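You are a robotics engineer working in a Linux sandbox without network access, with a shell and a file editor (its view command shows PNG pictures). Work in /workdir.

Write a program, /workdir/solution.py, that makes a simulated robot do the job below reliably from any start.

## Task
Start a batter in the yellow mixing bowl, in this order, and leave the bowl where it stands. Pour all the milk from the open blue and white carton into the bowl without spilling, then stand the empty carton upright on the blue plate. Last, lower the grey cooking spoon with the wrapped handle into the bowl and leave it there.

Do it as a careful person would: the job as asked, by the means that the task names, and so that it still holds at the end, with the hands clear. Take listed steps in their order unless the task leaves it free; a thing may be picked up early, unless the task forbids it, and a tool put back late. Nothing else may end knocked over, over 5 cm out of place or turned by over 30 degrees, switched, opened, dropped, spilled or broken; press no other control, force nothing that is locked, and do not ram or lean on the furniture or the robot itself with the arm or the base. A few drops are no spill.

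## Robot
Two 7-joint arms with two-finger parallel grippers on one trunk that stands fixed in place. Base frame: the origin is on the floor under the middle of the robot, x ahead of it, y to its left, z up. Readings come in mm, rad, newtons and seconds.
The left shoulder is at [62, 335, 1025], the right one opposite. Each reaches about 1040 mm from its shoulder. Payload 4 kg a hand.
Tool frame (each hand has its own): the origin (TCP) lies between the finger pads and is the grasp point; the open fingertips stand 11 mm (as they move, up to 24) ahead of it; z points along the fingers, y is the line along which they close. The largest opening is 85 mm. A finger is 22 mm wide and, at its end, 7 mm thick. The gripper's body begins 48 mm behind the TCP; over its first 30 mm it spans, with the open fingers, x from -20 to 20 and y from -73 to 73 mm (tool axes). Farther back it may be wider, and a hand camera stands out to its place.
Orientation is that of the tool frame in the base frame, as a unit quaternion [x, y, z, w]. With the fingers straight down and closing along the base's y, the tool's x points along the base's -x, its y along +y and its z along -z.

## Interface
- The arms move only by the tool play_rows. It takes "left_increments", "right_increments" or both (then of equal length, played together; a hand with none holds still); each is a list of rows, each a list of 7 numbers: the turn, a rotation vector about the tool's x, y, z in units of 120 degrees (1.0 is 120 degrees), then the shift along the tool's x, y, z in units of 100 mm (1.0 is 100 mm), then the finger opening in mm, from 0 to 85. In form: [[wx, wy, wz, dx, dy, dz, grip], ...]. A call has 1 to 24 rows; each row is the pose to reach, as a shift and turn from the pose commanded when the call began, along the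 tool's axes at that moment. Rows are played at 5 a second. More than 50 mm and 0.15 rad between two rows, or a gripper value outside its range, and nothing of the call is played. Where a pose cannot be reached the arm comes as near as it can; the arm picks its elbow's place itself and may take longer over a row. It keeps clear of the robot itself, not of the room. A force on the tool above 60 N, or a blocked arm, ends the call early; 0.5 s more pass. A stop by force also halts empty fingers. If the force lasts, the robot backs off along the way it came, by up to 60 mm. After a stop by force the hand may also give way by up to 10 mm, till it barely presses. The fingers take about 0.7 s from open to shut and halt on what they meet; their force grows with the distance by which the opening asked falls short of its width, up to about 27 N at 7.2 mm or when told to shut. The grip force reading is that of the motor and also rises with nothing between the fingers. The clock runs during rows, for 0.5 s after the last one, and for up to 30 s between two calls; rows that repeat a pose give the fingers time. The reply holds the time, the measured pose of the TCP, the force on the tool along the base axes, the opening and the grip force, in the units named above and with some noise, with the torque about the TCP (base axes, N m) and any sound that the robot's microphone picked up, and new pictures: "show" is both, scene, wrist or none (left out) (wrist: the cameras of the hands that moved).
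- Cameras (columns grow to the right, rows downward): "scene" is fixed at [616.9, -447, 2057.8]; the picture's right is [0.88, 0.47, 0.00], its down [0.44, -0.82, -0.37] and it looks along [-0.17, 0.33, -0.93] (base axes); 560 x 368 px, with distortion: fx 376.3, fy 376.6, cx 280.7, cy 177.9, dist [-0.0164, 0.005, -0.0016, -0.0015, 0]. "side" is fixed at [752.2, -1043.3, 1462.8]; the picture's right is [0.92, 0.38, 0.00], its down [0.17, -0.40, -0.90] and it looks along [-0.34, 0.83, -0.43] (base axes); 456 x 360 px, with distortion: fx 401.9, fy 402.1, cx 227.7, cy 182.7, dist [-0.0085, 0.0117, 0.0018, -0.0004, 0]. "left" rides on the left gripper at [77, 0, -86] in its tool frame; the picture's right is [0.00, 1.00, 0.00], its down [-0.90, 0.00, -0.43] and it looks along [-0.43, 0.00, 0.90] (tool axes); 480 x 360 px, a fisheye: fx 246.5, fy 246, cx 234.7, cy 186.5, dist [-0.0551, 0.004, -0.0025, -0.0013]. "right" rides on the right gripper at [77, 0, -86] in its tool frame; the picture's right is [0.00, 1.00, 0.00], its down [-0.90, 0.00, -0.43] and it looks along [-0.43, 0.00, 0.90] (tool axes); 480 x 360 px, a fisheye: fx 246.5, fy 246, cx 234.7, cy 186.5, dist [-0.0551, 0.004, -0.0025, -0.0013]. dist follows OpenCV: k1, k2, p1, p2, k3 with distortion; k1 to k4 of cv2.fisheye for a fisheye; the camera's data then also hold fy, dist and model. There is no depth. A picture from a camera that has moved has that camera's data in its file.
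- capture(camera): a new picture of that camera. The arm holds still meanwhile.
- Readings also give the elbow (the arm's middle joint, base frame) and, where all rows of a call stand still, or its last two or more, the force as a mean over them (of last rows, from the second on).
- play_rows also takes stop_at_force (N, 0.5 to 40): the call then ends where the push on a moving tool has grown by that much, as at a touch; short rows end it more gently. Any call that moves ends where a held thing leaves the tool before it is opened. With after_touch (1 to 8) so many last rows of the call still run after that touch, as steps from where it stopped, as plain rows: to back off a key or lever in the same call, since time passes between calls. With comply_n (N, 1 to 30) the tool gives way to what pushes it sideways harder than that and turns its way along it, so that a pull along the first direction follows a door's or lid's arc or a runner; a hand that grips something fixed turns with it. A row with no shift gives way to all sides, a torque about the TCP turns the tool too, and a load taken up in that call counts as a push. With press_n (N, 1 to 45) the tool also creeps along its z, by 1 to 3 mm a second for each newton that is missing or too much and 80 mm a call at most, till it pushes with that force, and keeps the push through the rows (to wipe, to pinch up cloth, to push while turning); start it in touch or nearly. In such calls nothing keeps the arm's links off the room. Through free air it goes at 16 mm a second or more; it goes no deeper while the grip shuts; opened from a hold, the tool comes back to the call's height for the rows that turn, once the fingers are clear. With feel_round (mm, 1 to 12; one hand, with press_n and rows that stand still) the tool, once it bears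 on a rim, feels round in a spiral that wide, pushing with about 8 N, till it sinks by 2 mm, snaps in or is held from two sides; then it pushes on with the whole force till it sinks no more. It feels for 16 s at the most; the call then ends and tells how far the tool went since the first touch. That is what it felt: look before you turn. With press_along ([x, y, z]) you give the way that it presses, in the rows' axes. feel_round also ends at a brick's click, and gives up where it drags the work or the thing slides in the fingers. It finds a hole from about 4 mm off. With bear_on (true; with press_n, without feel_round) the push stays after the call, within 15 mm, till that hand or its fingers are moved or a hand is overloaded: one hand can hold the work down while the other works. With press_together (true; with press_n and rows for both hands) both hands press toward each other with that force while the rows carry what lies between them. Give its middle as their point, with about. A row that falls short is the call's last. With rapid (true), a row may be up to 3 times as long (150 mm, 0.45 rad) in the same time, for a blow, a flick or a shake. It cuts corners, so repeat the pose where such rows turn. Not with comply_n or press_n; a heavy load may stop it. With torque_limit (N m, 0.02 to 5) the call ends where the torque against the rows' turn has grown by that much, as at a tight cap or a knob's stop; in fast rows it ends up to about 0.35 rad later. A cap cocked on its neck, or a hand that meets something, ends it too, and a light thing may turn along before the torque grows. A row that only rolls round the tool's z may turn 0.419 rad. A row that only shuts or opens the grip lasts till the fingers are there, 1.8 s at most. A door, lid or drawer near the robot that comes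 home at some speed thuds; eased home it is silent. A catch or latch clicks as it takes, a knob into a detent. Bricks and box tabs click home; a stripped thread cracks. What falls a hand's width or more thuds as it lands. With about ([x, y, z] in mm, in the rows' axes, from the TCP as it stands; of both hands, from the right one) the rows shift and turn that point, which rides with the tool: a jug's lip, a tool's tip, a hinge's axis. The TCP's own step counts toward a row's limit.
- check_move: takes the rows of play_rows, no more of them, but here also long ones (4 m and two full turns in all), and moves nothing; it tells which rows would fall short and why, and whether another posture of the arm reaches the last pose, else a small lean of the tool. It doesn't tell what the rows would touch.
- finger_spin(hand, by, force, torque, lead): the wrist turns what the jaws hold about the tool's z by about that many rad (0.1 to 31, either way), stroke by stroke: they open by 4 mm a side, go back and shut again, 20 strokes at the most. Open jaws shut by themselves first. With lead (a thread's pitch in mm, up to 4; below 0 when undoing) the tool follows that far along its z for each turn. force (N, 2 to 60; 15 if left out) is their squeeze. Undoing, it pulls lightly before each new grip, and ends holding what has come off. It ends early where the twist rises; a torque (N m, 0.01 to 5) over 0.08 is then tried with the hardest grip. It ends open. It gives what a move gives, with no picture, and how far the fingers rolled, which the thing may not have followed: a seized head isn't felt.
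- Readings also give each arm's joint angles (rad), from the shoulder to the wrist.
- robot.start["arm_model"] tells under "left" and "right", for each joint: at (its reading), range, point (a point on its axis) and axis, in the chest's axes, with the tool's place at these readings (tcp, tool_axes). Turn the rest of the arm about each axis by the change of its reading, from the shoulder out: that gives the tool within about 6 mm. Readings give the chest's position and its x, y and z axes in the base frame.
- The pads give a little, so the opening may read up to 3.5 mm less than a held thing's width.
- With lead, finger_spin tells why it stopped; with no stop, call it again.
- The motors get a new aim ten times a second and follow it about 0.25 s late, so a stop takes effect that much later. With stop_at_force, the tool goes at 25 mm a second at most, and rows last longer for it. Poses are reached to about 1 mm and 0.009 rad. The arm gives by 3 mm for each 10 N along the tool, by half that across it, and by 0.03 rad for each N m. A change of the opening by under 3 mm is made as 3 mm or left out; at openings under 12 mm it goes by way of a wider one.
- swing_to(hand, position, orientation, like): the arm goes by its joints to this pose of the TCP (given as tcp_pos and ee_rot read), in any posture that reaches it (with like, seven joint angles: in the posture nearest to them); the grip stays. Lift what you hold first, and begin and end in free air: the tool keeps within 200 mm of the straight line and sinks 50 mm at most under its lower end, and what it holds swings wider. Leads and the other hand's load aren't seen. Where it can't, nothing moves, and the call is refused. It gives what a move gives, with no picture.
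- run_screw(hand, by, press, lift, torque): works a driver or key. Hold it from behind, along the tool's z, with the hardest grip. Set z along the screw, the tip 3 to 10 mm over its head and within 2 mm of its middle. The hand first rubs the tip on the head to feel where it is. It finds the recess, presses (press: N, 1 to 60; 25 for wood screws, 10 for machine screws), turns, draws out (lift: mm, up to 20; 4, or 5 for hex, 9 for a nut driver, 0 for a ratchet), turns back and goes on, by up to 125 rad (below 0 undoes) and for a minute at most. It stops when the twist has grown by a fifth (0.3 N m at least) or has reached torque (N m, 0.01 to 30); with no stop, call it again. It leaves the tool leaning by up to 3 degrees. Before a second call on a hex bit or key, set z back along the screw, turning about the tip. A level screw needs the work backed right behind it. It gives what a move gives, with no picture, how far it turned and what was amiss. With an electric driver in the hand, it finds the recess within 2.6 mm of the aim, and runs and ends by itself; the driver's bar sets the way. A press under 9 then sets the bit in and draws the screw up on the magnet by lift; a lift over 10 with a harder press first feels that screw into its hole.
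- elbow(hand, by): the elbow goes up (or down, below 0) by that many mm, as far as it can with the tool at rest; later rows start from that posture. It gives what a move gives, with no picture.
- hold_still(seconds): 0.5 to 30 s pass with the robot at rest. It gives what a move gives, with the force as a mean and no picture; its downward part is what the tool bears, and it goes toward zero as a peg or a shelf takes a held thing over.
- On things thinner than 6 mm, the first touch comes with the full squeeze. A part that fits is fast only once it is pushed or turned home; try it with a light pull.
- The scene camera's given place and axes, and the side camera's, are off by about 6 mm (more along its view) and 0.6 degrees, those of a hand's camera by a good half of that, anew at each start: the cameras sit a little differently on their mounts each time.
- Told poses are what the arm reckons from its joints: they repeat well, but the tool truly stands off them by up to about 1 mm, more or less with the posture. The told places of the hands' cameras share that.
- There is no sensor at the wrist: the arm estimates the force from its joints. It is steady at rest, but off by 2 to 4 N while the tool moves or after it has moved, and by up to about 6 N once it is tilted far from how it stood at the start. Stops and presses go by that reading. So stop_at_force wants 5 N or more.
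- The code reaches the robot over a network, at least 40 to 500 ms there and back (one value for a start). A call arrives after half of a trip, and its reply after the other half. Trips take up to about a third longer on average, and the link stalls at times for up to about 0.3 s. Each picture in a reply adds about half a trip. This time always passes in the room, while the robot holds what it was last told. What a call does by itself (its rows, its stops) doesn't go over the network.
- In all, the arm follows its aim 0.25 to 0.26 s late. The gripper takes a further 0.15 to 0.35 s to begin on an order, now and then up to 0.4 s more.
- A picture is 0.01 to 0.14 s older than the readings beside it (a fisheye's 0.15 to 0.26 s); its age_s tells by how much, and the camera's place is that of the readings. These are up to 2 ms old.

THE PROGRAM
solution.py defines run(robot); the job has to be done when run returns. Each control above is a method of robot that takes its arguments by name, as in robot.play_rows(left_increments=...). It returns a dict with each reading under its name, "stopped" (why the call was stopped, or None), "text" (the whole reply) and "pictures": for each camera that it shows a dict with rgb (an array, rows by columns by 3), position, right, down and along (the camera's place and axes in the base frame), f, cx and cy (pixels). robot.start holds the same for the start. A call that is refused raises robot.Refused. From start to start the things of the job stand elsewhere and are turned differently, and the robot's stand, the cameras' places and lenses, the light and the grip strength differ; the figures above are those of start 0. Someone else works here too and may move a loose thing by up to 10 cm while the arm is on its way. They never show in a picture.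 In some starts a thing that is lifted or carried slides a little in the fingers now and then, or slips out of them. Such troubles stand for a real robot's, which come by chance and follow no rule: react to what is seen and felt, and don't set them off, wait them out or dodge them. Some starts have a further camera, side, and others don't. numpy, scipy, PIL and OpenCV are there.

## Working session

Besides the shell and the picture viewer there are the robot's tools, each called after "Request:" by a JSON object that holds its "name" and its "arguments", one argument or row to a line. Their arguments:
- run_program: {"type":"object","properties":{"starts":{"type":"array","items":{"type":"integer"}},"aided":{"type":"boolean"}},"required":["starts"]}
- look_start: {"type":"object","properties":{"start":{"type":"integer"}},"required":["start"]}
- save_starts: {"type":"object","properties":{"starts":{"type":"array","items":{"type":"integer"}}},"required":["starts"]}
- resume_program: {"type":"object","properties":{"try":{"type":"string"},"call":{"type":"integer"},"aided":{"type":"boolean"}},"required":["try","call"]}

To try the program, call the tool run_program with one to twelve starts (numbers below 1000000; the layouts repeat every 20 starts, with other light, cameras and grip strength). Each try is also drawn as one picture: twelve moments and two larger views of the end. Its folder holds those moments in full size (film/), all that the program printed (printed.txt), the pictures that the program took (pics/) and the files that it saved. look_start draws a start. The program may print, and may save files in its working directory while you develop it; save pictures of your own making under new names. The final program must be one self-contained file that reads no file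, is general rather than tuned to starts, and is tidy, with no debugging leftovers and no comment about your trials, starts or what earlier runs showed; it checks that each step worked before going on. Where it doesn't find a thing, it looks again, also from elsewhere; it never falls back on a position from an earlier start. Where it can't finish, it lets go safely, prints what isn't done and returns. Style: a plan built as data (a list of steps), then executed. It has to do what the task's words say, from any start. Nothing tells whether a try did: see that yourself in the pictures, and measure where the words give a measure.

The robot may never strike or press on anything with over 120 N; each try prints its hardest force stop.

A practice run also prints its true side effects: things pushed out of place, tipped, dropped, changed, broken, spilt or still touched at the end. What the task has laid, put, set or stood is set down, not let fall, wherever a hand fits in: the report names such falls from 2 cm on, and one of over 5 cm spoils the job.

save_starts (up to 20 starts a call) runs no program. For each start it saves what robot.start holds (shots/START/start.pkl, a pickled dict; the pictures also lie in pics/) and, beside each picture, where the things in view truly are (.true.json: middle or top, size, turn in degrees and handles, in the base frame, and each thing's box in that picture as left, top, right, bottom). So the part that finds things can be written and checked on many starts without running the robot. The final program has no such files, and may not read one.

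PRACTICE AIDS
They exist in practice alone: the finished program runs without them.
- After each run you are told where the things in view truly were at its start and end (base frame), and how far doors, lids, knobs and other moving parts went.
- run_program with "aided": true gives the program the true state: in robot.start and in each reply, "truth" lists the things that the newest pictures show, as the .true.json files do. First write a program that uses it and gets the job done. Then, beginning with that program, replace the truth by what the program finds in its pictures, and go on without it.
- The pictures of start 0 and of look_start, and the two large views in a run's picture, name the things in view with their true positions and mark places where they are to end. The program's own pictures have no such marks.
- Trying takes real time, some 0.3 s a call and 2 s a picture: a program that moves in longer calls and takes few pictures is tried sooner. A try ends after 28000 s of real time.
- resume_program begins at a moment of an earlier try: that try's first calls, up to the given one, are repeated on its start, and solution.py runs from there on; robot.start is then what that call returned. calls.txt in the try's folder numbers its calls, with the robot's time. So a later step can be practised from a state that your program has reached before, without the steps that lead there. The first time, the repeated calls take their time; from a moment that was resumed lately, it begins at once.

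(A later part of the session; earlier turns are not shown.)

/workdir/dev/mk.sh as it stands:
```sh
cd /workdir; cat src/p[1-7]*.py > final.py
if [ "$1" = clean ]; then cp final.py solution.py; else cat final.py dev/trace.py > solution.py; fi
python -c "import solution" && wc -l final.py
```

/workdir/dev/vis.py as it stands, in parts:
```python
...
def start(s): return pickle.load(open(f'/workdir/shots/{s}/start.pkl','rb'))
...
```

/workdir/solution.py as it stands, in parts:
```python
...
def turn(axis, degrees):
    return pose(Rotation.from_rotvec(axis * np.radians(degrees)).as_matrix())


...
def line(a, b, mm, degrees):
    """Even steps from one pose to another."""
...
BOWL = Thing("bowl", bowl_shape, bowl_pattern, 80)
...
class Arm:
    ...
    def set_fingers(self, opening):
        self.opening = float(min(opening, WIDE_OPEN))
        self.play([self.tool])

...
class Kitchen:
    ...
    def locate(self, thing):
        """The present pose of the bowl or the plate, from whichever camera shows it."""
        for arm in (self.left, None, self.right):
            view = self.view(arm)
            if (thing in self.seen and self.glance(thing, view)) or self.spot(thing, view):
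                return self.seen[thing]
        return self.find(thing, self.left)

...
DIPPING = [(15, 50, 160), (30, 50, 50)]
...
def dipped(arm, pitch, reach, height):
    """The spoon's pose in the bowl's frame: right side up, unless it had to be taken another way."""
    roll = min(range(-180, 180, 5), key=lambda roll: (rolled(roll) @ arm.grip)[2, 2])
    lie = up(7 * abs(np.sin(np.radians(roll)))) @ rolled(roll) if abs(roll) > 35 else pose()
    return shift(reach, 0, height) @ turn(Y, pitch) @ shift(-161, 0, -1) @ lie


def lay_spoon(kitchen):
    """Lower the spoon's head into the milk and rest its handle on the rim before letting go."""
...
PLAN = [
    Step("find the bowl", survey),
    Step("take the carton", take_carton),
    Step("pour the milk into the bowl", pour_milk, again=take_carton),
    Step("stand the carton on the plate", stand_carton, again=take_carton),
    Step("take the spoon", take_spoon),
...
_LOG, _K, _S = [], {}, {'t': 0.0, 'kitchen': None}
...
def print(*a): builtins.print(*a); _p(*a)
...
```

```bash
cd /workdir; cut -c1-230 runs/029_start100/trace.txt
```

```text
       #0 survey/spot scene search bowl q0.97 [490.9  -7.4 906.4] yaw 0 lean 0.0 pitch -0 ERR [2.9 3.6 0.4] true yaw 90.0 tilt 0
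       #0 survey/spot scene search plate q1.00 [ 749.  -194.8  860. ] yaw 0 lean 0.0 pitch -0 ERR [2.  3.2 0. ] true yaw -2.0 tilt 0
       #0 survey/spot scene search carton q1.00 [ 744.5 -203.   948.3] yaw 34 lean 0.0 pitch -0 ERR [ 3.5  3.  -6.7] true yaw -144.0 tilt 0
       #0 survey/spot scene search spoon q0.38 [ 455.7 -116.1  868. ] yaw 175 lean 0.0 pitch -0 ERR [ -17.3 -248.1  -81. ] true yaw -72.0 tilt 34
 163.3 survey/swing swing l [ 442  193 1141] w85.2 F[0.6, 1.1, 1.6]  el [  92  403 1438] [-1.1  0.2 -0.8  1.9 -0.9  1.3  1.9] 
 164.1 survey/swing swing r [ 600 -400 1220] w85.2 F[0.7, -2.0, -2.1]  el [ 195 -382 1420] [-0.3  0.3  0.5  1.6  1.8 -1.5 -1.3] 
       #1 survey/locate/glance left fit bowl q0.83 [488.7 -10.1 906.4] yaw 0 lean 0.0 pitch -0 ERR [0.7 0.9 0.4] true yaw 90.0 tilt 0
       #2 survey/glance left fit bowl q0.83 [489.1 -10.9 905.2] yaw 0 lean 0.0 pitch -0 ERR [ 1.1  0.1 -0.8] true yaw 90.0 tilt 0
       #3 take_spoon/locate/glance left fit bowl q0.83 [489.1 -10.9 905.2] yaw 0 lean 0.0 pitch -0 ERR [ 1.1  0.1 -0.8] true yaw 90.0 tilt 0
       #4 take_spoon/look_over_spoon/recall/find/spot left search spoon q0.30 [465.9 -98.7 866.8] yaw -23 lean 0.0 pitch -0 ERR [  -7.1 -230.7  -82.2] true yaw -72.0 tilt 34
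       #4 take_spoon/look_over_spoon/recall/find/spot/best_of left anyside spoon q0.41 [366.5  43.4 863.5] yaw 89 lean 52.1 pitch 1 ERR [-106.5  -88.6  -85.5] true yaw -72.0 tilt 34
       #4 take_spoon/look_over_spoon/recall/find/spot/best_of left anyside spoon q0.18 [780.2 452.  869. ] yaw -163 lean 110.4 pitch 4 ERR [307.2 320.  -80. ] true yaw -72.0 tilt 34
       #4 take_spoon/look_over_spoon/recall/find/spot/best_of left anyside spoon q0.35 [456.4 -97.9 862.7] yaw -26 lean 124.8 pitch 7 ERR [ -16.6 -229.9  -86.3] true yaw -72.0 tilt 34
       #4 take_spoon/look_over_spoon/recall/find/spot/best_of left anyside spoon q0.11 [385.5 240.2 862.2] yaw 11 lean 98.2 pitch 6 ERR [-87.5 108.2 -86.8] true yaw -72.0 tilt 34
       #4 take_spoon/look_over_spoon/recall/find/spot/best_of left anyside spoon q0.47 [591.6  53.4 867.4] yaw 131 lean 35.9 pitch -6 ERR [118.6 -78.6 -81.6] true yaw -72.0 tilt 34
       #4 take_spoon/look_over_spoon/recall/find/spot/best_of left anyside spoon q0.81 [473.8 132.  953.7] yaw -72 lean 31.3 pitch -31 ERR [ 0.8 -0.   4.7] true yaw -72.0 tilt 34
       #4 take_spoon/look_over_spoon/recall/find/spot/best_of left anyside spoon q0.51 [ 602.6   -8.7 1009.6] yaw 133 lean 75.2 pitch -41 ERR [ 129.6 -140.7   60.6] true yaw -72.0 tilt 34
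       #4 take_spoon/look_over_spoon/recall/find/spot/best_of left anyside spoon q0.51 [ 579.4   33.8 1053.6] yaw 132 lean 96.3 pitch -39 ERR [106.4 -98.2 104.6] true yaw -72.0 tilt 34
       #4 take_spoon/look_over_spoon/recall/find/spot/best_of left anyside spoon q0.40 [607.8 -86.9 963.8] yaw -166 lean 122.5 pitch 2 ERR [ 134.8 -218.9   14.8] true yaw -72.0 tilt 34
 173.0 take_spoon/look_over_spoon/travel play_ l [ 427  285 1101] w85.2 F[0.4, -0.2, -0.7]  el [  84  391 1441] [-1.1  0.2 -0.7  1.8 -0.6  1.3  1.8] 
       #5 take_spoon/look_over_spoon/glance left fit spoon q0.82 [473.4 133.  951.6] yaw -72 lean 32.4 pitch -32 ERR [0.4 1.  2.6] true yaw -72.0 tilt 34
 174.1 take_spoon/grasp play_ l [ 424  286 1095] w85.2 F[0.2, 1.1, -0.1]  el [  85  395 1440] [-1.1  0.2 -0.7  1.8 -0.6  1.3  1.9] 
       #6 take_spoon/grasp/glance left fit spoon q0.84 [473.8 130.7 953.8] yaw -72 lean 33.0 pitch -33 ERR [ 0.8 -1.3  4.8] true yaw -72.0 tilt 34
 179.8 take_spoon/grasp play_ l [428 273 974] w65.2 F[0.6, 0.2, 1.0]  el [ 137  466 1415] [-1.   0.4 -0.7  2.1 -0.6  0.9  2. ] 
       #7 take_spoon/grasp/glance left fit spoon q0.76 [474.7 129.5 944.6] yaw -72 lean 29.6 pitch -29 ERR [ 1.7 -2.5 -4.4] true yaw -72.0 tilt 34
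 183.1 take_spoon/grasp play_ l [438 243 922] w65.2 F[2.6, 0.5, -0.3]  el [ 180  480 1399] [-0.9  0.5 -0.7  2.1 -0.6  0.6  2. ] 
       #8 take_spoon/grasp/glance left fit spoon q0.69 [475.1 130.7 945.2] yaw -71 lean 31.0 pitch -31 ERR [ 2.1 -1.3 -3.8] true yaw -72.0 tilt 34
 185.2 take_spoon/grasp play_ l [442 227 894] w65.2 F[1.5, 0.2, -0.2]  el [ 208  505 1378] [-0.8  0.6 -0.8  2.2 -0.7  0.5  2. ] 
 187.1 take_spoon/grasp/set_fingers play_ l [442 227 894] w35.6 F[1.4, 0.3, 0.0]  el [ 208  505 1378] [-0.8  0.6 -0.8  2.2 -0.7  0.5  2. ] 
       #9 take_spoon/grasp/check_grip left fit spoon q0.85 [475.4 130.2 943.9] yaw -71 lean 30.1 pitch -30 ERR [ 2.4 -1.8 -5.1] true yaw -72.0 tilt 34
 188.5 take_spoon/lift play_ l [442 227 905] w35.6 F[1.2, 0.9, -2.6]  el [ 200  502 1382] [-0.9  0.6 -0.8  2.2 -0.7  0.5  2. ] 
       #10 take_spoon/lift/check_grip left fit spoon q0.88 [475.9 130.3 957. ] yaw -71 lean 31.0 pitch -31 ERR [ 2.9 -1.7 -5. ] true yaw -72.0 tilt 35
 189.5 take_spoon/lift play_ l [442 227 907] w35.6 F[-0.6, 0.6, -1.7]  el [ 198  501 1384] [-0.9  0.6 -0.8  2.2 -0.7  0.6  2. ] 
       #11 take_spoon/lift/check_grip left fit spoon q0.85 [476.4 130.2 959. ] yaw -71 lean 31.2 pitch -31 ERR [ 3.4 -1.8 -5. ] true yaw -72.0 tilt 35
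 191.3 take_spoon/lift play_ l [441 228 954] w35.6 F[0.5, 0.8, 0.6]  el [ 164  469 1408] [-0.9  0.4 -0.8  2.1 -0.7  0.7  1.9] 
       #12 take_spoon/lift/check_grip left fit spoon q0.97 [ 474.1  131.8 1007.7] yaw -71 lean 31.8 pitch -32 ERR [ 2.1 -1.2 -3.3] true yaw -72.0 tilt 35
 193.3 take_spoon/lift play_ l [ 441  226 1048] w35.6 F[-0.2, 0.1, -0.9]  el [ 102  402 1437] [-1.   0.2 -0.8  2.  -0.7  1.   1.8] 
       #13 take_spoon/lift/check_grip left fit spoon q0.97 [ 473.8  129.9 1101.7] yaw -71 lean 30.7 pitch -31 ERR [ 0.8 -1.1 -1.3] true yaw -71.0 tilt 34
       #14 lay_spoon/bring/locate/glance left fit bowl q0.89 [487.5  -9.3 905.2] yaw 0 lean 0.0 pitch -0 ERR [-0.5  1.7 -0.8] true yaw 90.0 tilt 0
 196.9 lay_spoon/bring play_ l [ 484  204 1098] w35.6 F[0.6, -0.1, 0.5]  el [ 207  361 1418] [-0.2  0.4 -0.7  1.3  0.3  1.5  1. ] 
 197.7 lay_spoon/bring play_ l [ 487  201 1102] w35.6 F[0.5, 0.7, -1.4]  el [ 222  352 1413] [-0.1  0.4 -0.7  1.3  0.3  1.6  1. ] 
       #15 lay_spoon/bring/check_grip left fit spoon q0.97 [ 486.8   91.9 1067.5] yaw -90 lean 14.7 pitch 15 ERR [ 0.8 -0.1 -1.5] true yaw -90.0 tilt 15
       #16 lay_spoon/bring/locate/glance left fit bowl q0.87 [488.6  -9.8 905.2] yaw 0 lean 0.0 pitch -0 ERR [ 0.6  1.2 -0.8] true yaw 90.0 tilt 0
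 199.5 lay_spoon/bring play_ l [ 488  167 1057] w35.6 F[-0.5, 3.2, 0.3]  el [ 271  289 1386] [ 0.2  0.5 -0.6  1.2  0.6  1.7  0.8] 
       #17 lay_spoon/bring/check_grip left fit spoon q0.97 [488.6  71.1 993.6] yaw -90 lean 30.4 pitch 30 ERR [ 0.6  1.1 -1.4] true yaw -90.0 tilt 30
       #18 lay_spoon/bring/locate/glance left fit bowl q0.96 [487.9  -9.6 905.2] yaw 0 lean 0.0 pitch -0 ERR [-0.1  1.4 -0.8] true yaw 90.0 tilt 0
 202.3 lay_spoon play_ l [ 488  165 1004] w35.6 F[-0.3, 2.4, -0.7]  el [ 278  300 1384] [ 0.2  0.6 -0.6  1.4  0.5  1.5  0.7] 
 204.1 lay_spoon play_ l [488 153 997] w35.6 F[1.7, 4.3, 0.7]  el [ 283  300 1380] [ 0.2  0.6 -0.7  1.4  0.5  1.5  0.7] 
 206.3 lay_spoon play_ l [488 156 988] w35.6 F[1.0, 3.4, 7.5]  el [ 281  312 1383] [ 0.1  0.6 -0.7  1.4  0.5  1.4  0.7] 
 209.9 lay_spoon/wait hold_ r [ 600 -400 1220] w85.2 F[-0.1, -3.6, -1.7]  el [ 195 -382 1420] [-0.3  0.3  0.5  1.6  1.8 -1.5 -1.3] 
 211.5 lay_spoon/let_go/set_fingers play_ l [488 156 987] w41.2 F[1.2, 1.0, 0.2]  el [ 281  312 1383] [ 0.1  0.6 -0.7  1.4  0.5  1.4  0.7] 
 212.8 lay_spoon/let_go/set_fingers play_ l [488 156 987] w65.2 F[1.2, 1.0, 0.3]  el [ 281  312 1383] [ 0.1  0.6 -0.7  1.4  0.5  1.4  0.7] 
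 215.0 lay_spoon/let_go play_ l [ 486  138 1066] w65.2 F[1.2, 0.2, -0.9]  el [ 266  302 1391] [ 0.2  0.5 -0.7  1.2  0.5  1.6  0.8] 
 216.8 lay_spoon/withdraw play_ l [ 486  138 1187] w65.2 F[1.7, -0.1, -0.9]  el [ 266  279 1388] [ 0.3  0.5 -0.6  0.8  0.5  2.   0.9] 
 219.9 lay_spoon/travel play_ l [ 348  189 1168] w85.2 F[2.4, -0.1, 0.7]  el [-132  248 1390] [-0.4 -0.5 -0.1  2.2 -0.9  1.1  1.3] 
       #19 lay_spoon left fit spoon q0.85 [491.7  52.5 930.9] yaw -90 lean 19.0 pitch 19 ERR [ 3.7 -1.5 -6.1] true yaw -89.0 tilt 21
The milk and the spoon are in the bowl, and the carton stands on the plate.
```

View /workdir/runs/029_start100/film.png

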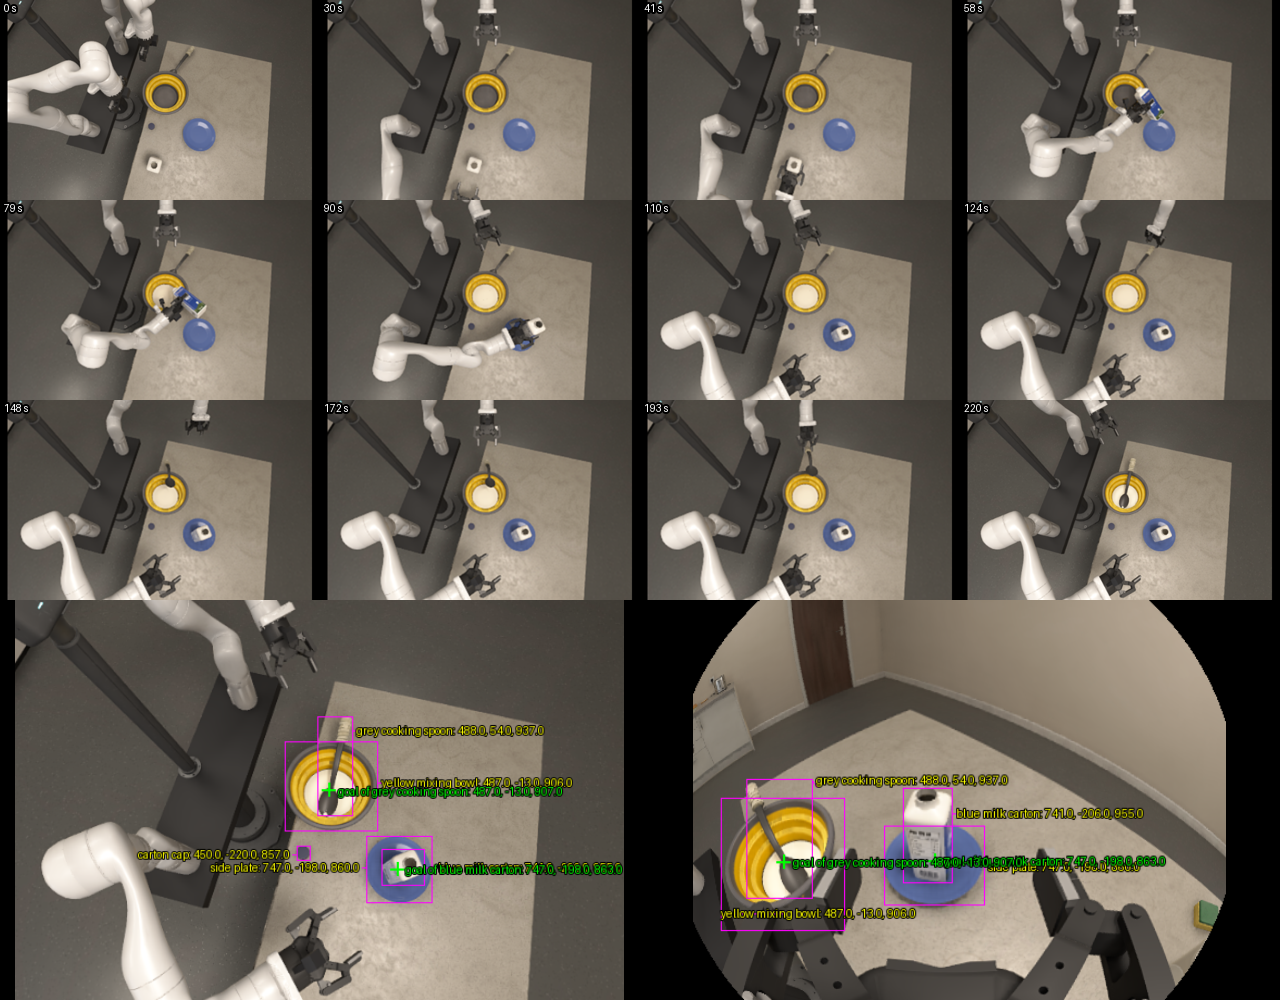

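```bash
cd /workdir; cat > dev/drop.py <<'E'

# ======== development only: lets the spoon go somewhere on the way ========
def _dropping(kitchen):
    if not _S.get('dropped'):
        _S['dropped'] = True
        arm = kitchen.left
        bowl = kitchen.locate(BOWL) @ turn(Z, -90)
        a, b = (bowl @ dipped(arm, *stage) @ arm.grip for stage in DIPPING)
        path = line(arm.tool, a, 22, 4) + line(a, b, 22, 4)
        rng = np.random.default_rng(int(kitchen.robot.start['pictures']['scene']['rgb'].sum()))
        k = int(rng.integers(1, len(path) - 2))
        print(f'TEST DROP at row {k} of {len(path)}')
        rows = arm.rows(path[:k + 3])['left_increments']
        for r in rows[k - 1:]: r[6] = 70
        arm.reply = arm.robot.play_rows(left_increments=rows)
        arm.set_fingers(0)
    lay_spoon(kitchen)
PLAN[5].action = _dropping
E
bash dev/mk.sh; cat dev/drop.py >> solution.py
```

```text
1091 final.py
```

Request:
{"name": "run_program", "arguments": {
  "starts": [101,104,105,108,109,110,111,112,113,114,115,116],
  "aided": true
}}

```text
start 101: the program ran to its end; ended at 214 s after 149 calls; force stops 0; side effects: none; picture: runs/030_start101/film.png
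truly, at the start (base frame, mm): blue milk carton middle [664.0, -371.0, 948.0], turned 166.0 degrees; yellow mixing bowl middle [538.0, -61.0, 906.0], turned 90.0 degrees; side plate middle [923.0, -152.0, 860.0], turned -112.0 degrees; grey cooking spoon middle [588.0, 208.0, 868.0], turned -112.0 degrees; carton cap middle [500.0, -270.0, 857.0], turned 90.0 degrees
truly, at the end (base frame, mm): blue milk carton middle [927.0, -155.0, 955.0], turned 128.0 degrees; yellow mixing bowl middle [538.0, -64.0, 906.0], turned 90.0 degrees; side plate middle [923.0, -152.0, 860.0], turned -112.0 degrees; grey cooking spoon middle [541.0, 4.0, 937.0], turned -91.0 degrees; carton cap middle [500.0, -270.0, 857.0], turned 90.0 degrees
truly, parts that move: middle shallow island drawer slides from 0 (shut) to 430 (open) mm: 0 at the start, 0 to 0 on the way, 0 at the end; left shallow island drawer slides from 0 (shut) to 430 (open) mm: 0 at the start, 0 to 0 on the way, 0 at the end
TEST DROP at row 1 of 14
Trying to lower the spoon into the bowl: the spoon slipped out of the fingers.
The milk and the spoon are in the bowl, and the carton stands on the plate.

start 104: the program ran to its end; ended at 218 s after 156 calls; force stops 0; side effects: none; picture: runs/030_start104/film.png
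truly, at the start (base frame, mm): blue milk carton middle [592.0, -442.0, 948.0], turned 16.0 degrees; yellow mixing bowl middle [588.0, -61.0, 906.0], turned 90.0 degrees; side plate middle [954.0, -80.0, 860.0], turned 106.0 degrees; grey cooking spoon middle [638.0, 208.0, 868.0], turned -112.0 degrees
truly, at the end (base frame, mm): blue milk carton middle [951.0, -77.0, 955.0], turned 41.0 degrees; yellow mixing bowl middle [588.0, -64.0, 906.0], turned 90.0 degrees; side plate middle [954.0, -80.0, 860.0], turned 106.0 degrees; grey cooking spoon middle [585.0, 3.0, 936.0], turned -91.0 degrees; carton cap middle [550.0, -270.0, 857.0], turned 90.0 degrees
truly, parts that move: middle shallow island drawer slides from 0 (shut) to 430 (open) mm: 0 at the start, 0 to 0 on the way, 0 at the end; left shallow island drawer slides from 0 (shut) to 430 (open) mm: 0 at the start, 0 to 0 on the way, 0 at the end
TEST DROP at row 5 of 14
Trying to lower the spoon into the bowl: the spoon slipped out of the fingers.
Trying to lower the spoon into the bowl: the spoon is not where it was.
The milk and the spoon are in the bowl, and the carton stands on the plate.

start 105: the program ran to its end; ended at 337 s after 191 calls; force stops 0; side effects: cooking spoon was dropped, not set down; grey cooking spoon was let fall 7 cm into its place; picture: runs/030_start105/film.png
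truly, at the start (base frame, mm): blue milk carton middle [578.0, -424.0, 948.0], turned -100.0 degrees; yellow mixing bowl middle [538.0, -11.0, 906.0], turned 90.0 degrees; side plate middle [886.0, -217.0, 860.0], turned -164.0 degrees; grey cooking spoon middle [588.0, 258.0, 868.0], turned -112.0 degrees
truly, at the end (base frame, mm): blue milk carton middle [874.0, -216.0, 955.0], turned -145.0 degrees; yellow mixing bowl middle [538.0, -11.0, 906.0], turned 90.0 degrees; side plate middle [886.0, -217.0, 860.0], turned -164.0 degrees; grey cooking spoon middle [513.0, 154.0, 941.0], turned -120.0 degrees; carton cap middle [500.0, -220.0, 857.0], turned 90.0 degrees
truly, parts that move: middle shallow island drawer slides from 0 (shut) to 430 (open) mm: 0 at the start, 0 to 0 on the way, 0 at the end; left shallow island drawer slides from 0 (shut) to 430 (open) mm: 0 at the start, 0 to 0 on the way, 0 at the end
TEST DROP at row 8 of 14
Trying to lower the spoon into the bowl: the spoon slipped out of the fingers.
Trying to lower the spoon into the bowl: the spoon is not where it was.
Trying to lower the spoon into the bowl: the spoon is nowhere to be seen.
Trying to lower the spoon into the bowl: the spoon is nowhere to be seen.
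Trying to lower the spoon into the bowl: the spoon is nowhere to be seen.
Trying to lower the spoon into the bowl: the spoon is nowhere to be seen.
Not done: lower the spoon into the bowl.

start 108: the program ran to its end; ended at 251 s after 156 calls; force stops 0; side effects: cooking spoon does not stay where it was left; picture: runs/030_start108/film.png
truly, at the start (base frame, mm): blue milk carton middle [753.0, -359.0, 948.0], turned -98.0 degrees; yellow mixing bowl middle [538.0, 39.0, 906.0], turned 90.0 degrees; side plate middle [874.0, 54.0, 860.0], turned -149.0 degrees; grey cooking spoon middle [588.0, 308.0, 868.0], turned -112.0 degrees
truly, at the end (base frame, mm): blue milk carton middle [877.0, 55.0, 955.0], turned -40.0 degrees; yellow mixing bowl middle [538.0, 34.0, 906.0], turned 90.0 degrees; side plate middle [874.0, 54.0, 860.0], turned -149.0 degrees; grey cooking spoon middle [538.0, 103.0, 944.0], turned -89.0 degrees; carton cap middle [500.0, -170.0, 857.0], turned 90.0 degrees
truly, parts that move: middle shallow island drawer slides from 0 (shut) to 430 (open) mm: 0 at the start, 0 to 0 on the way, 0 at the end; left shallow island drawer slides from 0 (shut) to 430 (open) mm: 0 at the start, 0 to 0 on the way, 0 at the end
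TEST DROP at row 4 of 14
Trying to lower the spoon into the bowl: the spoon slipped out of the fingers.
Trying to lower the spoon into the bowl: the spoon is not where it was.
The milk and the spoon are in the bowl, and the carton stands on the plate.

start 109: the program ran to its end; ended at 258 s after 157 calls; force stops 0; side effects: none; picture: runs/030_start109/film.png
truly, at the start (base frame, mm): blue milk carton middle [536.0, -489.0, 948.0], turned 32.0 degrees; yellow mixing bowl middle [538.0, -61.0, 906.0], turned 90.0 degrees; side plate middle [828.0, -329.0, 860.0], turned 58.0 degrees; grey cooking spoon middle [588.0, 208.0, 868.0], turned -112.0 degrees
truly, at the end (base frame, mm): blue milk carton middle [824.0, -322.0, 955.0], turned 26.0 degrees; yellow mixing bowl middle [538.0, -61.0, 906.0], turned 90.0 degrees; side plate middle [828.0, -329.0, 860.0], turned 58.0 degrees; grey cooking spoon middle [539.0, 4.0, 935.0], turned -91.0 degrees; carton cap middle [500.0, -270.0, 857.0], turned 90.0 degrees
truly, parts that move: middle shallow island drawer slides from 0 (shut) to 430 (open) mm: 0 at the start, 0 to 0 on the way, 0 at the end; left shallow island drawer slides from 0 (shut) to 430 (open) mm: 0 at the start, 0 to 0 on the way, 0 at the end
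TEST DROP at row 7 of 14
Trying to lower the spoon into the bowl: the spoon slipped out of the fingers.
Trying to lower the spoon into the bowl: the spoon is not where it was.
The milk and the spoon are in the bowl, and the carton stands on the plate.

start 110: the program ran to its end; ended at 309 s after 164 calls; force stops 0; side effects: cooking spoon on the floor; cooking spoon was dropped, not set down; picture: runs/030_start110/film.png
truly, at the start (base frame, mm): blue milk carton middle [525.0, -456.0, 948.0], turned 85.0 degrees; yellow mixing bowl middle [538.0, -11.0, 906.0], turned 90.0 degrees; side plate middle [734.0, -440.0, 860.0], turned -91.0 degrees; grey cooking spoon middle [588.0, 258.0, 868.0], turned -112.0 degrees; carton cap middle [500.0, -220.0, 857.0], turned 90.0 degrees
truly, at the end (base frame, mm): blue milk carton middle [735.0, -441.0, 955.0], turned 19.0 degrees; yellow mixing bowl middle [538.0, -11.0, 906.0], turned 90.0 degrees; side plate middle [734.0, -440.0, 860.0], turned -91.0 degrees; grey cooking spoon middle [236.0, 404.0, 18.0], turned -86.0 degrees; carton cap middle [500.0, -220.0, 857.0], turned 90.0 degrees
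truly, parts that move: middle shallow island drawer slides from 0 (shut) to 430 (open) mm: 0 at the start, 0 to 0 on the way, 0 at the end; left shallow island drawer slides from 0 (shut) to 430 (open) mm: 0 at the start, 0 to 0 on the way, 0 at the end
TEST DROP at row 6 of 14
Trying to lower the spoon into the bowl: the spoon slipped out of the fingers.
Trying to lower the spoon into the bowl: the spoon is not where it was.
Trying to lower the spoon into the bowl: the spoon is nowhere to be seen.
Trying to lower the spoon into the bowl: it found no way there; nothing moved.
Trying to lower the spoon into the bowl: it found no way there; nothing moved.
Trying to lower the spoon into the bowl: it found no way there; nothing moved.
Not done: lower the spoon into the bowl.

start 111: the program ran to its end; ended at 257 s after 160 calls; force stops 0; side effects: cooking spoon was dropped, not set down; grey cooking spoon was let fall 16 cm into its place; picture: runs/030_start111/film.png
truly, at the start (base frame, mm): blue milk carton middle [531.0, -502.0, 948.0], turned -114.0 degrees; yellow mixing bowl middle [538.0, -11.0, 906.0], turned 90.0 degrees; side plate middle [878.0, -377.0, 860.0], turned -35.0 degrees; grey cooking spoon middle [588.0, 258.0, 868.0], turned -112.0 degrees; carton cap middle [500.0, -220.0, 857.0], turned 90.0 degrees
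truly, at the end (base frame, mm): blue milk carton middle [883.0, -385.0, 955.0], turned -158.0 degrees; yellow mixing bowl middle [538.0, -11.0, 906.0], turned 90.0 degrees; side plate middle [878.0, -377.0, 860.0], turned -35.0 degrees; grey cooking spoon middle [662.0, 191.0, 872.0], turned -3.0 degrees; carton cap middle [500.0, -220.0, 857.0], turned 90.0 degrees
truly, parts that move: middle shallow island drawer slides from 0 (shut) to 430 (open) mm: 0 at the start, 0 to 0 on the way, 0 at the end; left shallow island drawer slides from 0 (shut) to 430 (open) mm: 0 at the start, 0 to 0 on the way, 0 at the end
TEST DROP at row 2 of 14
Trying to lower the spoon into the bowl: the spoon slipped out of the fingers.
Trying to lower the spoon into the bowl: the spoon is not where it was.
Trying to lower the spoon into the bowl: the fingers did not shut on the spoon.
Trying to lower the spoon into the bowl: the left arm finds no way there.
Trying to lower the spoon into the bowl: it found no way there; nothing moved.
Trying to lower the spoon into the bowl: it found no way there; nothing moved.
Not done: lower the spoon into the bowl.

start 112: the program ran to its end; ended at 261 s after 156 calls; force stops 0; side effects: cooking spoon was dropped, not set down; grey cooking spoon was let fall 12 cm into its place; picture: runs/030_start112/film.png
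truly, at the start (base frame, mm): blue milk carton middle [653.0, -302.0, 948.0], turned -113.0 degrees; yellow mixing bowl middle [588.0, 39.0, 906.0], turned 90.0 degrees; side plate middle [953.0, -93.0, 860.0], turned -54.0 degrees; grey cooking spoon middle [638.0, 308.0, 868.0], turned -112.0 degrees
truly, at the end (base frame, mm): blue milk carton middle [954.0, -91.0, 955.0], turned -140.0 degrees; yellow mixing bowl middle [588.0, 36.0, 906.0], turned 90.0 degrees; side plate middle [953.0, -93.0, 860.0], turned -54.0 degrees; grey cooking spoon middle [587.0, 101.0, 935.0], turned -90.0 degrees; carton cap middle [550.0, -170.0, 857.0], turned 90.0 degrees
truly, parts that move: middle shallow island drawer slides from 0 (shut) to 430 (open) mm: 0 at the start, 0 to 0 on the way, 0 at the end; left shallow island drawer slides from 0 (shut) to 430 (open) mm: 0 at the start, 0 to 0 on the way, 0 at the end
TEST DROP at row 10 of 14
Trying to lower the spoon into the bowl: the spoon slipped out of the fingers.
Trying to lower the spoon into the bowl: the spoon is not where it was.
The milk and the spoon are in the bowl, and the carton stands on the plate.

start 113: the program ran to its end; ended at 247 s after 172 calls; force stops 0; side effects: none; picture: runs/030_start113/film.png
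truly, at the start (base frame, mm): blue milk carton middle [808.0, -428.0, 948.0], turned 10.0 degrees; yellow mixing bowl middle [538.0, -61.0, 906.0], turned 90.0 degrees; side plate middle [826.0, -90.0, 860.0], turned -152.0 degrees; grey cooking spoon middle [588.0, 208.0, 868.0], turned -112.0 degrees; carton cap middle [500.0, -270.0, 857.0], turned 90.0 degrees
truly, at the end (base frame, mm): blue milk carton middle [832.0, -91.0, 955.0], turned 58.0 degrees; yellow mixing bowl middle [538.0, -61.0, 906.0], turned 90.0 degrees; side plate middle [826.0, -90.0, 860.0], turned -152.0 degrees; grey cooking spoon middle [539.0, -2.0, 950.0], turned -91.0 degrees; carton cap middle [500.0, -270.0, 857.0], turned 90.0 degrees
truly, parts that move: middle shallow island drawer slides from 0 (shut) to 430 (open) mm: 0 at the start, 0 to 0 on the way, 0 at the end; left shallow island drawer slides from 0 (shut) to 430 (open) mm: 0 at the start, 0 to 0 on the way, 0 at the end
TEST DROP at row 8 of 14
Trying to lower the spoon into the bowl: the spoon slipped out of the fingers.
Trying to lower the spoon into the bowl: the spoon slid in the fingers.
The milk and the spoon are in the bowl, and the carton stands on the plate.

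start 114: the program ran to its end; ended at 398 s after 235 calls; force stops 0; side effects: none; picture: runs/030_start114/film.png
truly, at the start (base frame, mm): blue milk carton middle [646.0, -481.0, 948.0], turned 39.0 degrees; yellow mixing bowl middle [538.0, -61.0, 906.0], turned 90.0 degrees; side plate middle [891.0, -278.0, 860.0], turned 98.0 degrees; grey cooking spoon middle [588.0, 208.0, 868.0], turned -112.0 degrees; carton cap middle [500.0, -270.0, 857.0], turned 90.0 degrees
truly, at the end (base frame, mm): blue milk carton middle [900.0, -288.0, 955.0], turned 28.0 degrees; yellow mixing bowl middle [538.0, -64.0, 906.0], turned 90.0 degrees; side plate middle [891.0, -278.0, 860.0], turned 98.0 degrees; grey cooking spoon middle [536.0, 3.0, 936.0], turned -90.0 degrees; carton cap middle [500.0, -270.0, 857.0], turned 90.0 degrees
truly, parts that move: middle shallow island drawer slides from 0 (shut) to 430 (open) mm: 0 at the start, 0 to 0 on the way, 0 at the end; left shallow island drawer slides from 0 (shut) to 430 (open) mm: 0 at the start, 0 to 0 on the way, 0 at the end
Trying to take the carton: the carton slid in the fingers.
Trying to take the carton: the carton slid in the fingers.
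TEST DROP at row 6 of 14
Trying to lower the spoon into the bowl: the spoon slipped out of the fingers.
Trying to lower the spoon into the bowl: the spoon is not where it was.
Trying to lower the spoon into the bowl: the spoon slipped out of the fingers.
The milk and the spoon are in the bowl, and the carton stands on the plate.

start 115: the program ran to its end; ended at 217 s after 159 calls; force stops 0; side effects: none; picture: runs/030_start115/film.png
truly, at the start (base frame, mm): blue milk carton middle [549.0, -392.0, 948.0], turned 26.0 degrees; yellow mixing bowl middle [538.0, -61.0, 906.0], turned 90.0 degrees; side plate middle [813.0, -174.0, 860.0], turned -175.0 degrees; grey cooking spoon middle [588.0, 208.0, 868.0], turned -112.0 degrees; carton cap middle [500.0, -270.0, 857.0], turned 90.0 degrees
truly, at the end (base frame, mm): blue milk carton middle [812.0, -174.0, 955.0], turned 39.0 degrees; yellow mixing bowl middle [539.0, -62.0, 906.0], turned 90.0 degrees; side plate middle [813.0, -174.0, 860.0], turned -175.0 degrees; grey cooking spoon middle [505.0, -6.0, 936.0], turned -60.0 degrees; carton cap middle [500.0, -270.0, 857.0], turned 90.0 degrees
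truly, parts that move: middle shallow island drawer slides from 0 (shut) to 430 (open) mm: 0 at the start, 0 to 0 on the way, 0 at the end; left shallow island drawer slides from 0 (shut) to 430 (open) mm: 0 at the start, 0 to 0 on the way, 0 at the end
TEST DROP at row 4 of 14
Trying to lower the spoon into the bowl: the spoon slipped out of the fingers.
Trying to lower the spoon into the bowl: the spoon is not where it was.
The milk and the spoon are in the bowl, and the carton stands on the plate.

start 116: the program ran to its end; ended at 305 s after 193 calls; force stops 0; side effects: none; picture: runs/030_start116/film.png
truly, at the start (base frame, mm): blue milk carton middle [681.0, -305.0, 948.0], turned -59.0 degrees; yellow mixing bowl middle [488.0, -61.0, 906.0], turned 90.0 degrees; side plate middle [889.0, -64.0, 860.0], turned -97.0 degrees; grey cooking spoon middle [538.0, 208.0, 868.0], turned -112.0 degrees
truly, at the end (base frame, mm): blue milk carton middle [891.0, -62.0, 955.0], turned -47.0 degrees; yellow mixing bowl middle [487.0, -65.0, 906.0], turned 91.0 degrees; side plate middle [889.0, -64.0, 860.0], turned -97.0 degrees; grey cooking spoon middle [479.0, 2.0, 937.0], turned -85.0 degrees; carton cap middle [450.0, -270.0, 857.0], turned 90.0 degrees
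truly, parts that move: middle shallow island drawer slides from 0 (shut) to 430 (open) mm: 0 at the start, 0 to 0 on the way, 0 at the end; left shallow island drawer slides from 0 (shut) to 430 (open) mm: 0 at the start, 0 to 0 on the way, 0 at the end
TEST DROP at row 4 of 14
Trying to lower the spoon into the bowl: the spoon slipped out of the fingers.
Trying to lower the spoon into the bowl: the spoon does not lie in the bowl.
The milk and the spoon are in the bowl, and the carton stands on the plate.
```

```bash
cd /workdir; t(){ sed -n '/TEST DROP/,$p' runs/030_start$1/trace.txt | grep -v "anyside spoon q0.[0-4]" | sed 's/take_spoon\///; s/look_over_spoon/los/; s/ el \[.*//' | cut -c1-200; }; echo 105; t 105 | head -40; echo 110;  t 110 | grep -v "search spoon" | sed -n '20,50p'
```

```text
105
TEST DROP at row 8 of 14
 137.6  play_ l [ 540  192 1094] w70.5 F[1.4, 0.8, -0.1] 
 139.2 set_fingers play_ l [ 540  192 1093] w0.0 F[1.1, 0.7, 0.2] 
Trying to lower the spoon into the bowl: the spoon slipped out of the fingers.
 140.6 clear_hand/let_go/set_fingers play_ l [ 540  192 1093] w5.9 F[1.1, 0.6, 0.3] 
 142.2 clear_hand/let_go/set_fingers play_ l [ 540  192 1093] w64.8 F[1.1, 0.8, 0.3] 
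 144.5 clear_hand/let_go play_ l [ 540  180 1177] w64.8 F[2.2, 1.2, -0.9] 
 146.5 clear_hand/withdraw play_ l [ 538  181 1218] w64.8 F[1.0, 0.8, 0.1] 
 147.8 clear_hand/go_home play_ l [ 538  181 1220] w84.8 F[1.3, 0.1, 0.8] 
 152.4 clear_hand/go_home/swing swing l [ 480  250 1220] w84.8 F[-1.3, -0.3, 1.0] 
 153.2 clear_hand/go_home play_ r [ 600 -400 1220] w85.3 F[0.2, -1.5, 1.3] 
 154.0 clear_hand/go_home/swing swing r [ 600 -400 1220] w85.3 F[0.2, -1.5, 1.2] 
       #38 locate/glance left fit bowl q0.75 [540.2  -7.8 906.5] yaw 0 lean 0.0 pitch -0 ERR [2.2 3.2 0.5] true yaw 90.0 tilt 0
 156.2 los/travel play_ l [ 644  307 1076] w84.8 F[0.8, 0.9, 0.0] 
       #39 los/glance left fit spoon q0.00 [659.7 249.6 868.1] yaw -77 lean 0.0 pitch -0 ERR [146.7  95.6 -72.9] true yaw -120.0 tilt 30
       #39 los/spot left search spoon q0.51 [487.6 157.4 868.1] yaw -132 lean 0.0 pitch -0 ERR [-25.4   3.4 -72.9] true yaw -120.0 tilt 30
       #39 los/spot/best_of left anyside spoon q0.56 [495.6 155.9 865.9] yaw -128 lean 73.4 pitch 6 ERR [-17.4   1.9 -75.1] true yaw -120.0 tilt 30
Trying to lower the spoon into the bowl: the spoon is not where it was.
 165.4 clear_hand/go_home play_ l [ 643  307 1174] w84.8 F[1.4, 0.0, 0.2] 
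 169.5 clear_hand/go_home/swing swing l [ 480  250 1220] w84.8 F[0.3, -0.6, 1.7] 
 170.3 clear_hand/go_home play_ r [ 600 -400 1220] w85.3 F[0.0, -0.4, -0.4] 
 171.1 clear_hand/go_home/swing swing r [ 600 -400 1220] w85.3 F[0.0, -0.5, -0.4] 
       #40 locate/glance left fit bowl q0.74 [540.1  -8.2 906.5] yaw 0 lean 0.0 pitch -0 ERR [2.1 2.8 0.5] true yaw 90.0 tilt 0
       #41 los/recall/find/spot left search spoon q0.39 [ 938.4 -238.9  868.1] yaw 132 lean 0.0 pitch -0 ERR [ 425.4 -392.9  -72.9] true yaw -120.0 tilt 30
       #41 los/recall/find/spot/best_of left anyside spoon q0.62 [ 949.8 -258.3  877.4] yaw 130 lean 26.6 pitch 4 ERR [ 436.8 -412.3  -63.6] true yaw -120.0 tilt 30
       #41 los/recall/find/spot/best_of left anyside spoon q0.53 [662.  -11.9 933.2] yaw -73 lean 82.1 pitch 11 ERR [ 149.  -165.9   -7.8] true yaw -120.0 tilt 30
       #41 los/recall/find/spot/best_of left anyside spoon q0.56 [655.1  14.  936.3] yaw -61 lean 74.5 pitch 14 ERR [ 142.1 -140.    -4.7] true yaw -120.0 tilt 30
       #41 los/recall/find/spot/best_of left anyside spoon q0.57 [661.9 -11.7 935.8] yaw -72 lean 86.1 pitch 13 ERR [ 148.9 -165.7   -5.2] true yaw -120.0 tilt 30
       #41 los/recall/find/spot/best_of left anyside spoon q0.55 [655.9 -18.7 945.8] yaw -79 lean 77.7 pitch 12 ERR [ 142.9 -172.7    4.8] true yaw -120.0 tilt 30
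       #42 los/recall/find/spot scene search spoon q0.57 [502.  195.4 868.1] yaw -134 lean 0.0 pitch -0 ERR [-11.   41.4 -72.9] true yaw -120.0 tilt 30
 180.7 los/recall/find/travel play_ l [ 521  475 1207] w84.8 F[-0.5, -0.9, 0.8] 
       #43 los/recall/find/spot left search spoon q0.48 [536.1 -78.8 868.1] yaw -173 lean 0.0 pitch -0 ERR [  23.1 -232.8  -72.9] true yaw -120.0 tilt 30
       #43 los/recall/find/spot/best_of left anyside spoon q0.51 [ 536.7 -100.   873. ] yaw -170 lean 54.8 pitch 0 ERR [  23.7 -254.   -68. ] true yaw -120.0 tilt 30
       #43 los/recall/find/spot/best_of left anyside spoon q0.58 [ 515.7 -147.4  875.5] yaw 154 lean 48.1 pitch -9 ERR [   2.7 -301.4  -65.5] true yaw -120.0 tilt 30
       #43 los/recall/find/spot/best_of left anyside spoon q0.51 [ 595.8  171.6 1009.6] yaw -73 lean 48.3 pitch 29 ERR [82.8 17.6 68.6] true yaw -120.0 tilt 30
       #43 los/recall/find/spot/best_of left anyside spoon q0.52 [633.2 -30.5 971.2] yaw -109 lean 11.7 pitch 9 ERR [ 120.2 -184.5   30.2] true yaw -120.0 tilt 30
       #43 los/recall/find/spot/best_of left anyside spoon q0.51 [639.7 -28.1 969.4] yaw -104 lean 12.2 pitch 10 ERR [ 126.7 -182.1   28.4] true yaw -120.0 tilt 30
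       #44 los/recall/find/spot scene search spoon q0.58 [508.2 202.2 868.1] yaw -133 lean 0.0 pitch -0 ERR [ -4.8  48.2 -72.9] true yaw -120.0 tilt 30
 191.0 los/recall/find/travel play_ l [ 487  278 1261] w84.8 F[-0.8, -0.3, -1.2] 
       #45 los/recall/find/spot left search spoon q0.41 [491.8 -82.2 868.1] yaw 155 lean 0.0 pitch -0 ERR [ -21.2 -236.2  -72.9] true yaw -120.0 tilt 30
110
 215.3 clear_hand/go_home/swing swing r [ 600 -400 1220] w85.2 F[3.0, -2.0, 0.5] 
       #41 locate/glance left fit bowl q1.00 [538.8 -12.2 906.4] yaw 0 lean 0.0 pitch -0 ERR [ 0.8 -1.2  0.4] true yaw 90.0 tilt 0
       #42 los/recall/find/spot/best_of left anyside spoon q0.53 [ 877.1 -718.7  870.4] yaw 134 lean 53.4 pitch 1 ERR [  641.1 -1122.7   852.4] true yaw -86.0 tilt 8
       #42 los/recall/find/spot/best_of left anyside spoon q0.57 [657.4   8.3 931.1] yaw -63 lean 92.1 pitch 12 ERR [ 421.4 -395.7  913.1] true yaw -86.0 tilt 8
       #42 los/recall/find/spot/best_of left anyside spoon q0.55 [659.5 -18.4 937.2] yaw -74 lean 84.5 pitch 12 ERR [ 423.5 -422.4  919.2] true yaw -86.0 tilt 8
       #42 los/recall/find/spot/best_of left anyside spoon q0.59 [656.6 -15.5 942.4] yaw -75 lean 83.2 pitch 12 ERR [ 420.6 -419.5  924.4] true yaw -86.0 tilt 8
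       #42 los/recall/find/spot/best_of left anyside spoon q0.57 [659.   -1.6 933.5] yaw -67 lean 88.4 pitch 13 ERR [ 423.  -405.6  915.5] true yaw -86.0 tilt 8
 226.6 los/recall/find/travel play_ l [ 521  475 1206] w85.2 F[-1.6, -1.2, -0.6] 
       #44 los/recall/find/spot/best_of left anyside spoon q0.59 [ 616.  -236.5  868.6] yaw -137 lean 4.4 pitch 4 ERR [ 380.  -640.5  850.6] true yaw -86.0 tilt 8
       #44 los/recall/find/spot/best_of left anyside spoon q0.53 [632.8 -72.4 950.7] yaw -109 lean 71.3 pitch 4 ERR [ 396.8 -476.4  932.7] true yaw -86.0 tilt 8
 237.4 los/recall/find/travel play_ l [ 489  277 1260] w85.2 F[-0.5, -1.4, -1.4] 
       #46 los/recall/find/spot/best_of left anyside spoon q0.60 [ 861.8 -696.6  871.5] yaw 132 lean 60.8 pitch -1 ERR [  625.8 -1100.6   853.5] true yaw -86.0 tilt 8
       #46 los/recall/find/spot/best_of left anyside spoon q0.65 [ 785.8 -515.   861. ] yaw 110 lean 27.5 pitch 8 ERR [ 549.8 -919.   843. ] true yaw -86.0 tilt 8
       #46 los/recall/find/spot/best_of left anyside spoon q0.60 [662.2 -33.  932.6] yaw -78 lean 85.3 pitch 14 ERR [ 426.2 -437.   914.6] true yaw -86.0 tilt 8
       #46 los/recall/find/spot/best_of left anyside spoon q0.51 [624.2 -73.6 959.3] yaw -111 lean 73.4 pitch 10 ERR [ 388.2 -477.6  941.3] true yaw -86.0 tilt 8
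       #46 los/recall/find/spot/best_of left anyside spoon q0.51 [ 558.  -116.8  955.9] yaw -148 lean 73.9 pitch 13 ERR [ 322.  -520.8  937.9] true yaw -86.0 tilt 8
 247.8 los/recall/find/travel play_ l [ 469   98 1264] w85.2 F[-2.4, -0.4, 0.0] 
       #48 los/recall/find/spot/best_of left anyside spoon q0.51 [ 435.7 -165.7  862.9] yaw -80 lean 81.5 pitch 7 ERR [ 199.7 -569.7  844.9] true yaw -86.0 tilt 8
       #48 los/recall/find/spot/best_of left anyside spoon q0.67 [ 565.   -84.3 1004.8] yaw -176 lean 41.1 pitch -35 ERR [ 329.  -488.3  986.8] true yaw -86.0 tilt 8
       #48 los/recall/find/spot/best_of left anyside spoon q0.58 [ 562.7  -79.9 1012.9] yaw 176 lean 40.9 pitch -39 ERR [ 326.7 -483.9  994.9] true yaw -86.0 tilt 8
Trying to lower the spoon into the bowl: the spoon is nowhere to be seen.
 257.5 clear_hand/go_home play_ l [ 469   98 1220] w85.2 F[-2.9, -2.2, -1.3] 
 259.8 clear_hand/go_home/swing swing l [ 480  250 1220] w85.2 F[-4.0, -1.1, -1.8] 
 260.9 clear_hand/go_home play_ r [ 600 -400 1220] w85.2 F[3.0, -2.1, 1.0] 
 262.0 clear_hand/go_home/swing swing r [ 600 -400 1220] w85.2 F[3.1, -2.1, 1.3] 
       #50 locate/glance left fit bowl q0.99 [539.  -11.5 906.4] yaw 0 lean 0.0 pitch -0 ERR [ 1.  -0.5  0.4] true yaw 90.0 tilt 0
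       #51 los/recall/find/spot/best_of left anyside spoon q0.59 [ 786.4 -525.3  867.4] yaw 115 lean 150.8 pitch 7 ERR [ 550.4 -929.3  849.4] true yaw -86.0 tilt 8
       #51 los/recall/find/spot/best_of left anyside spoon q0.58 [ 887.2 -713.6  874.6] yaw 125 lean 33.7 pitch -3 ERR [  651.2 -1117.6   856.6] true yaw -86.0 tilt 8
       #51 los/recall/find/spot/best_of left anyside spoon q0.56 [ 795.6 -747.9  877.8] yaw 91 lean 16.2 pitch -7 ERR [  559.6 -1151.9   859.8] true yaw -86.0 tilt 8
       #51 los/recall/find/spot/best_of left anyside spoon q0.53 [651.2  48.6 877.8] yaw 133 lean 168.6 pitch 6 ERR [ 415.2 -355.4  859.8] true yaw -86.0 tilt 8
       #51 los/recall/find/spot/best_of left anyside spoon q0.55 [650.8  12.8 944.4] yaw -63 lean 75.8 pitch 12 ERR [ 414.8 -391.2  926.4] true yaw -86.0 tilt 8
```

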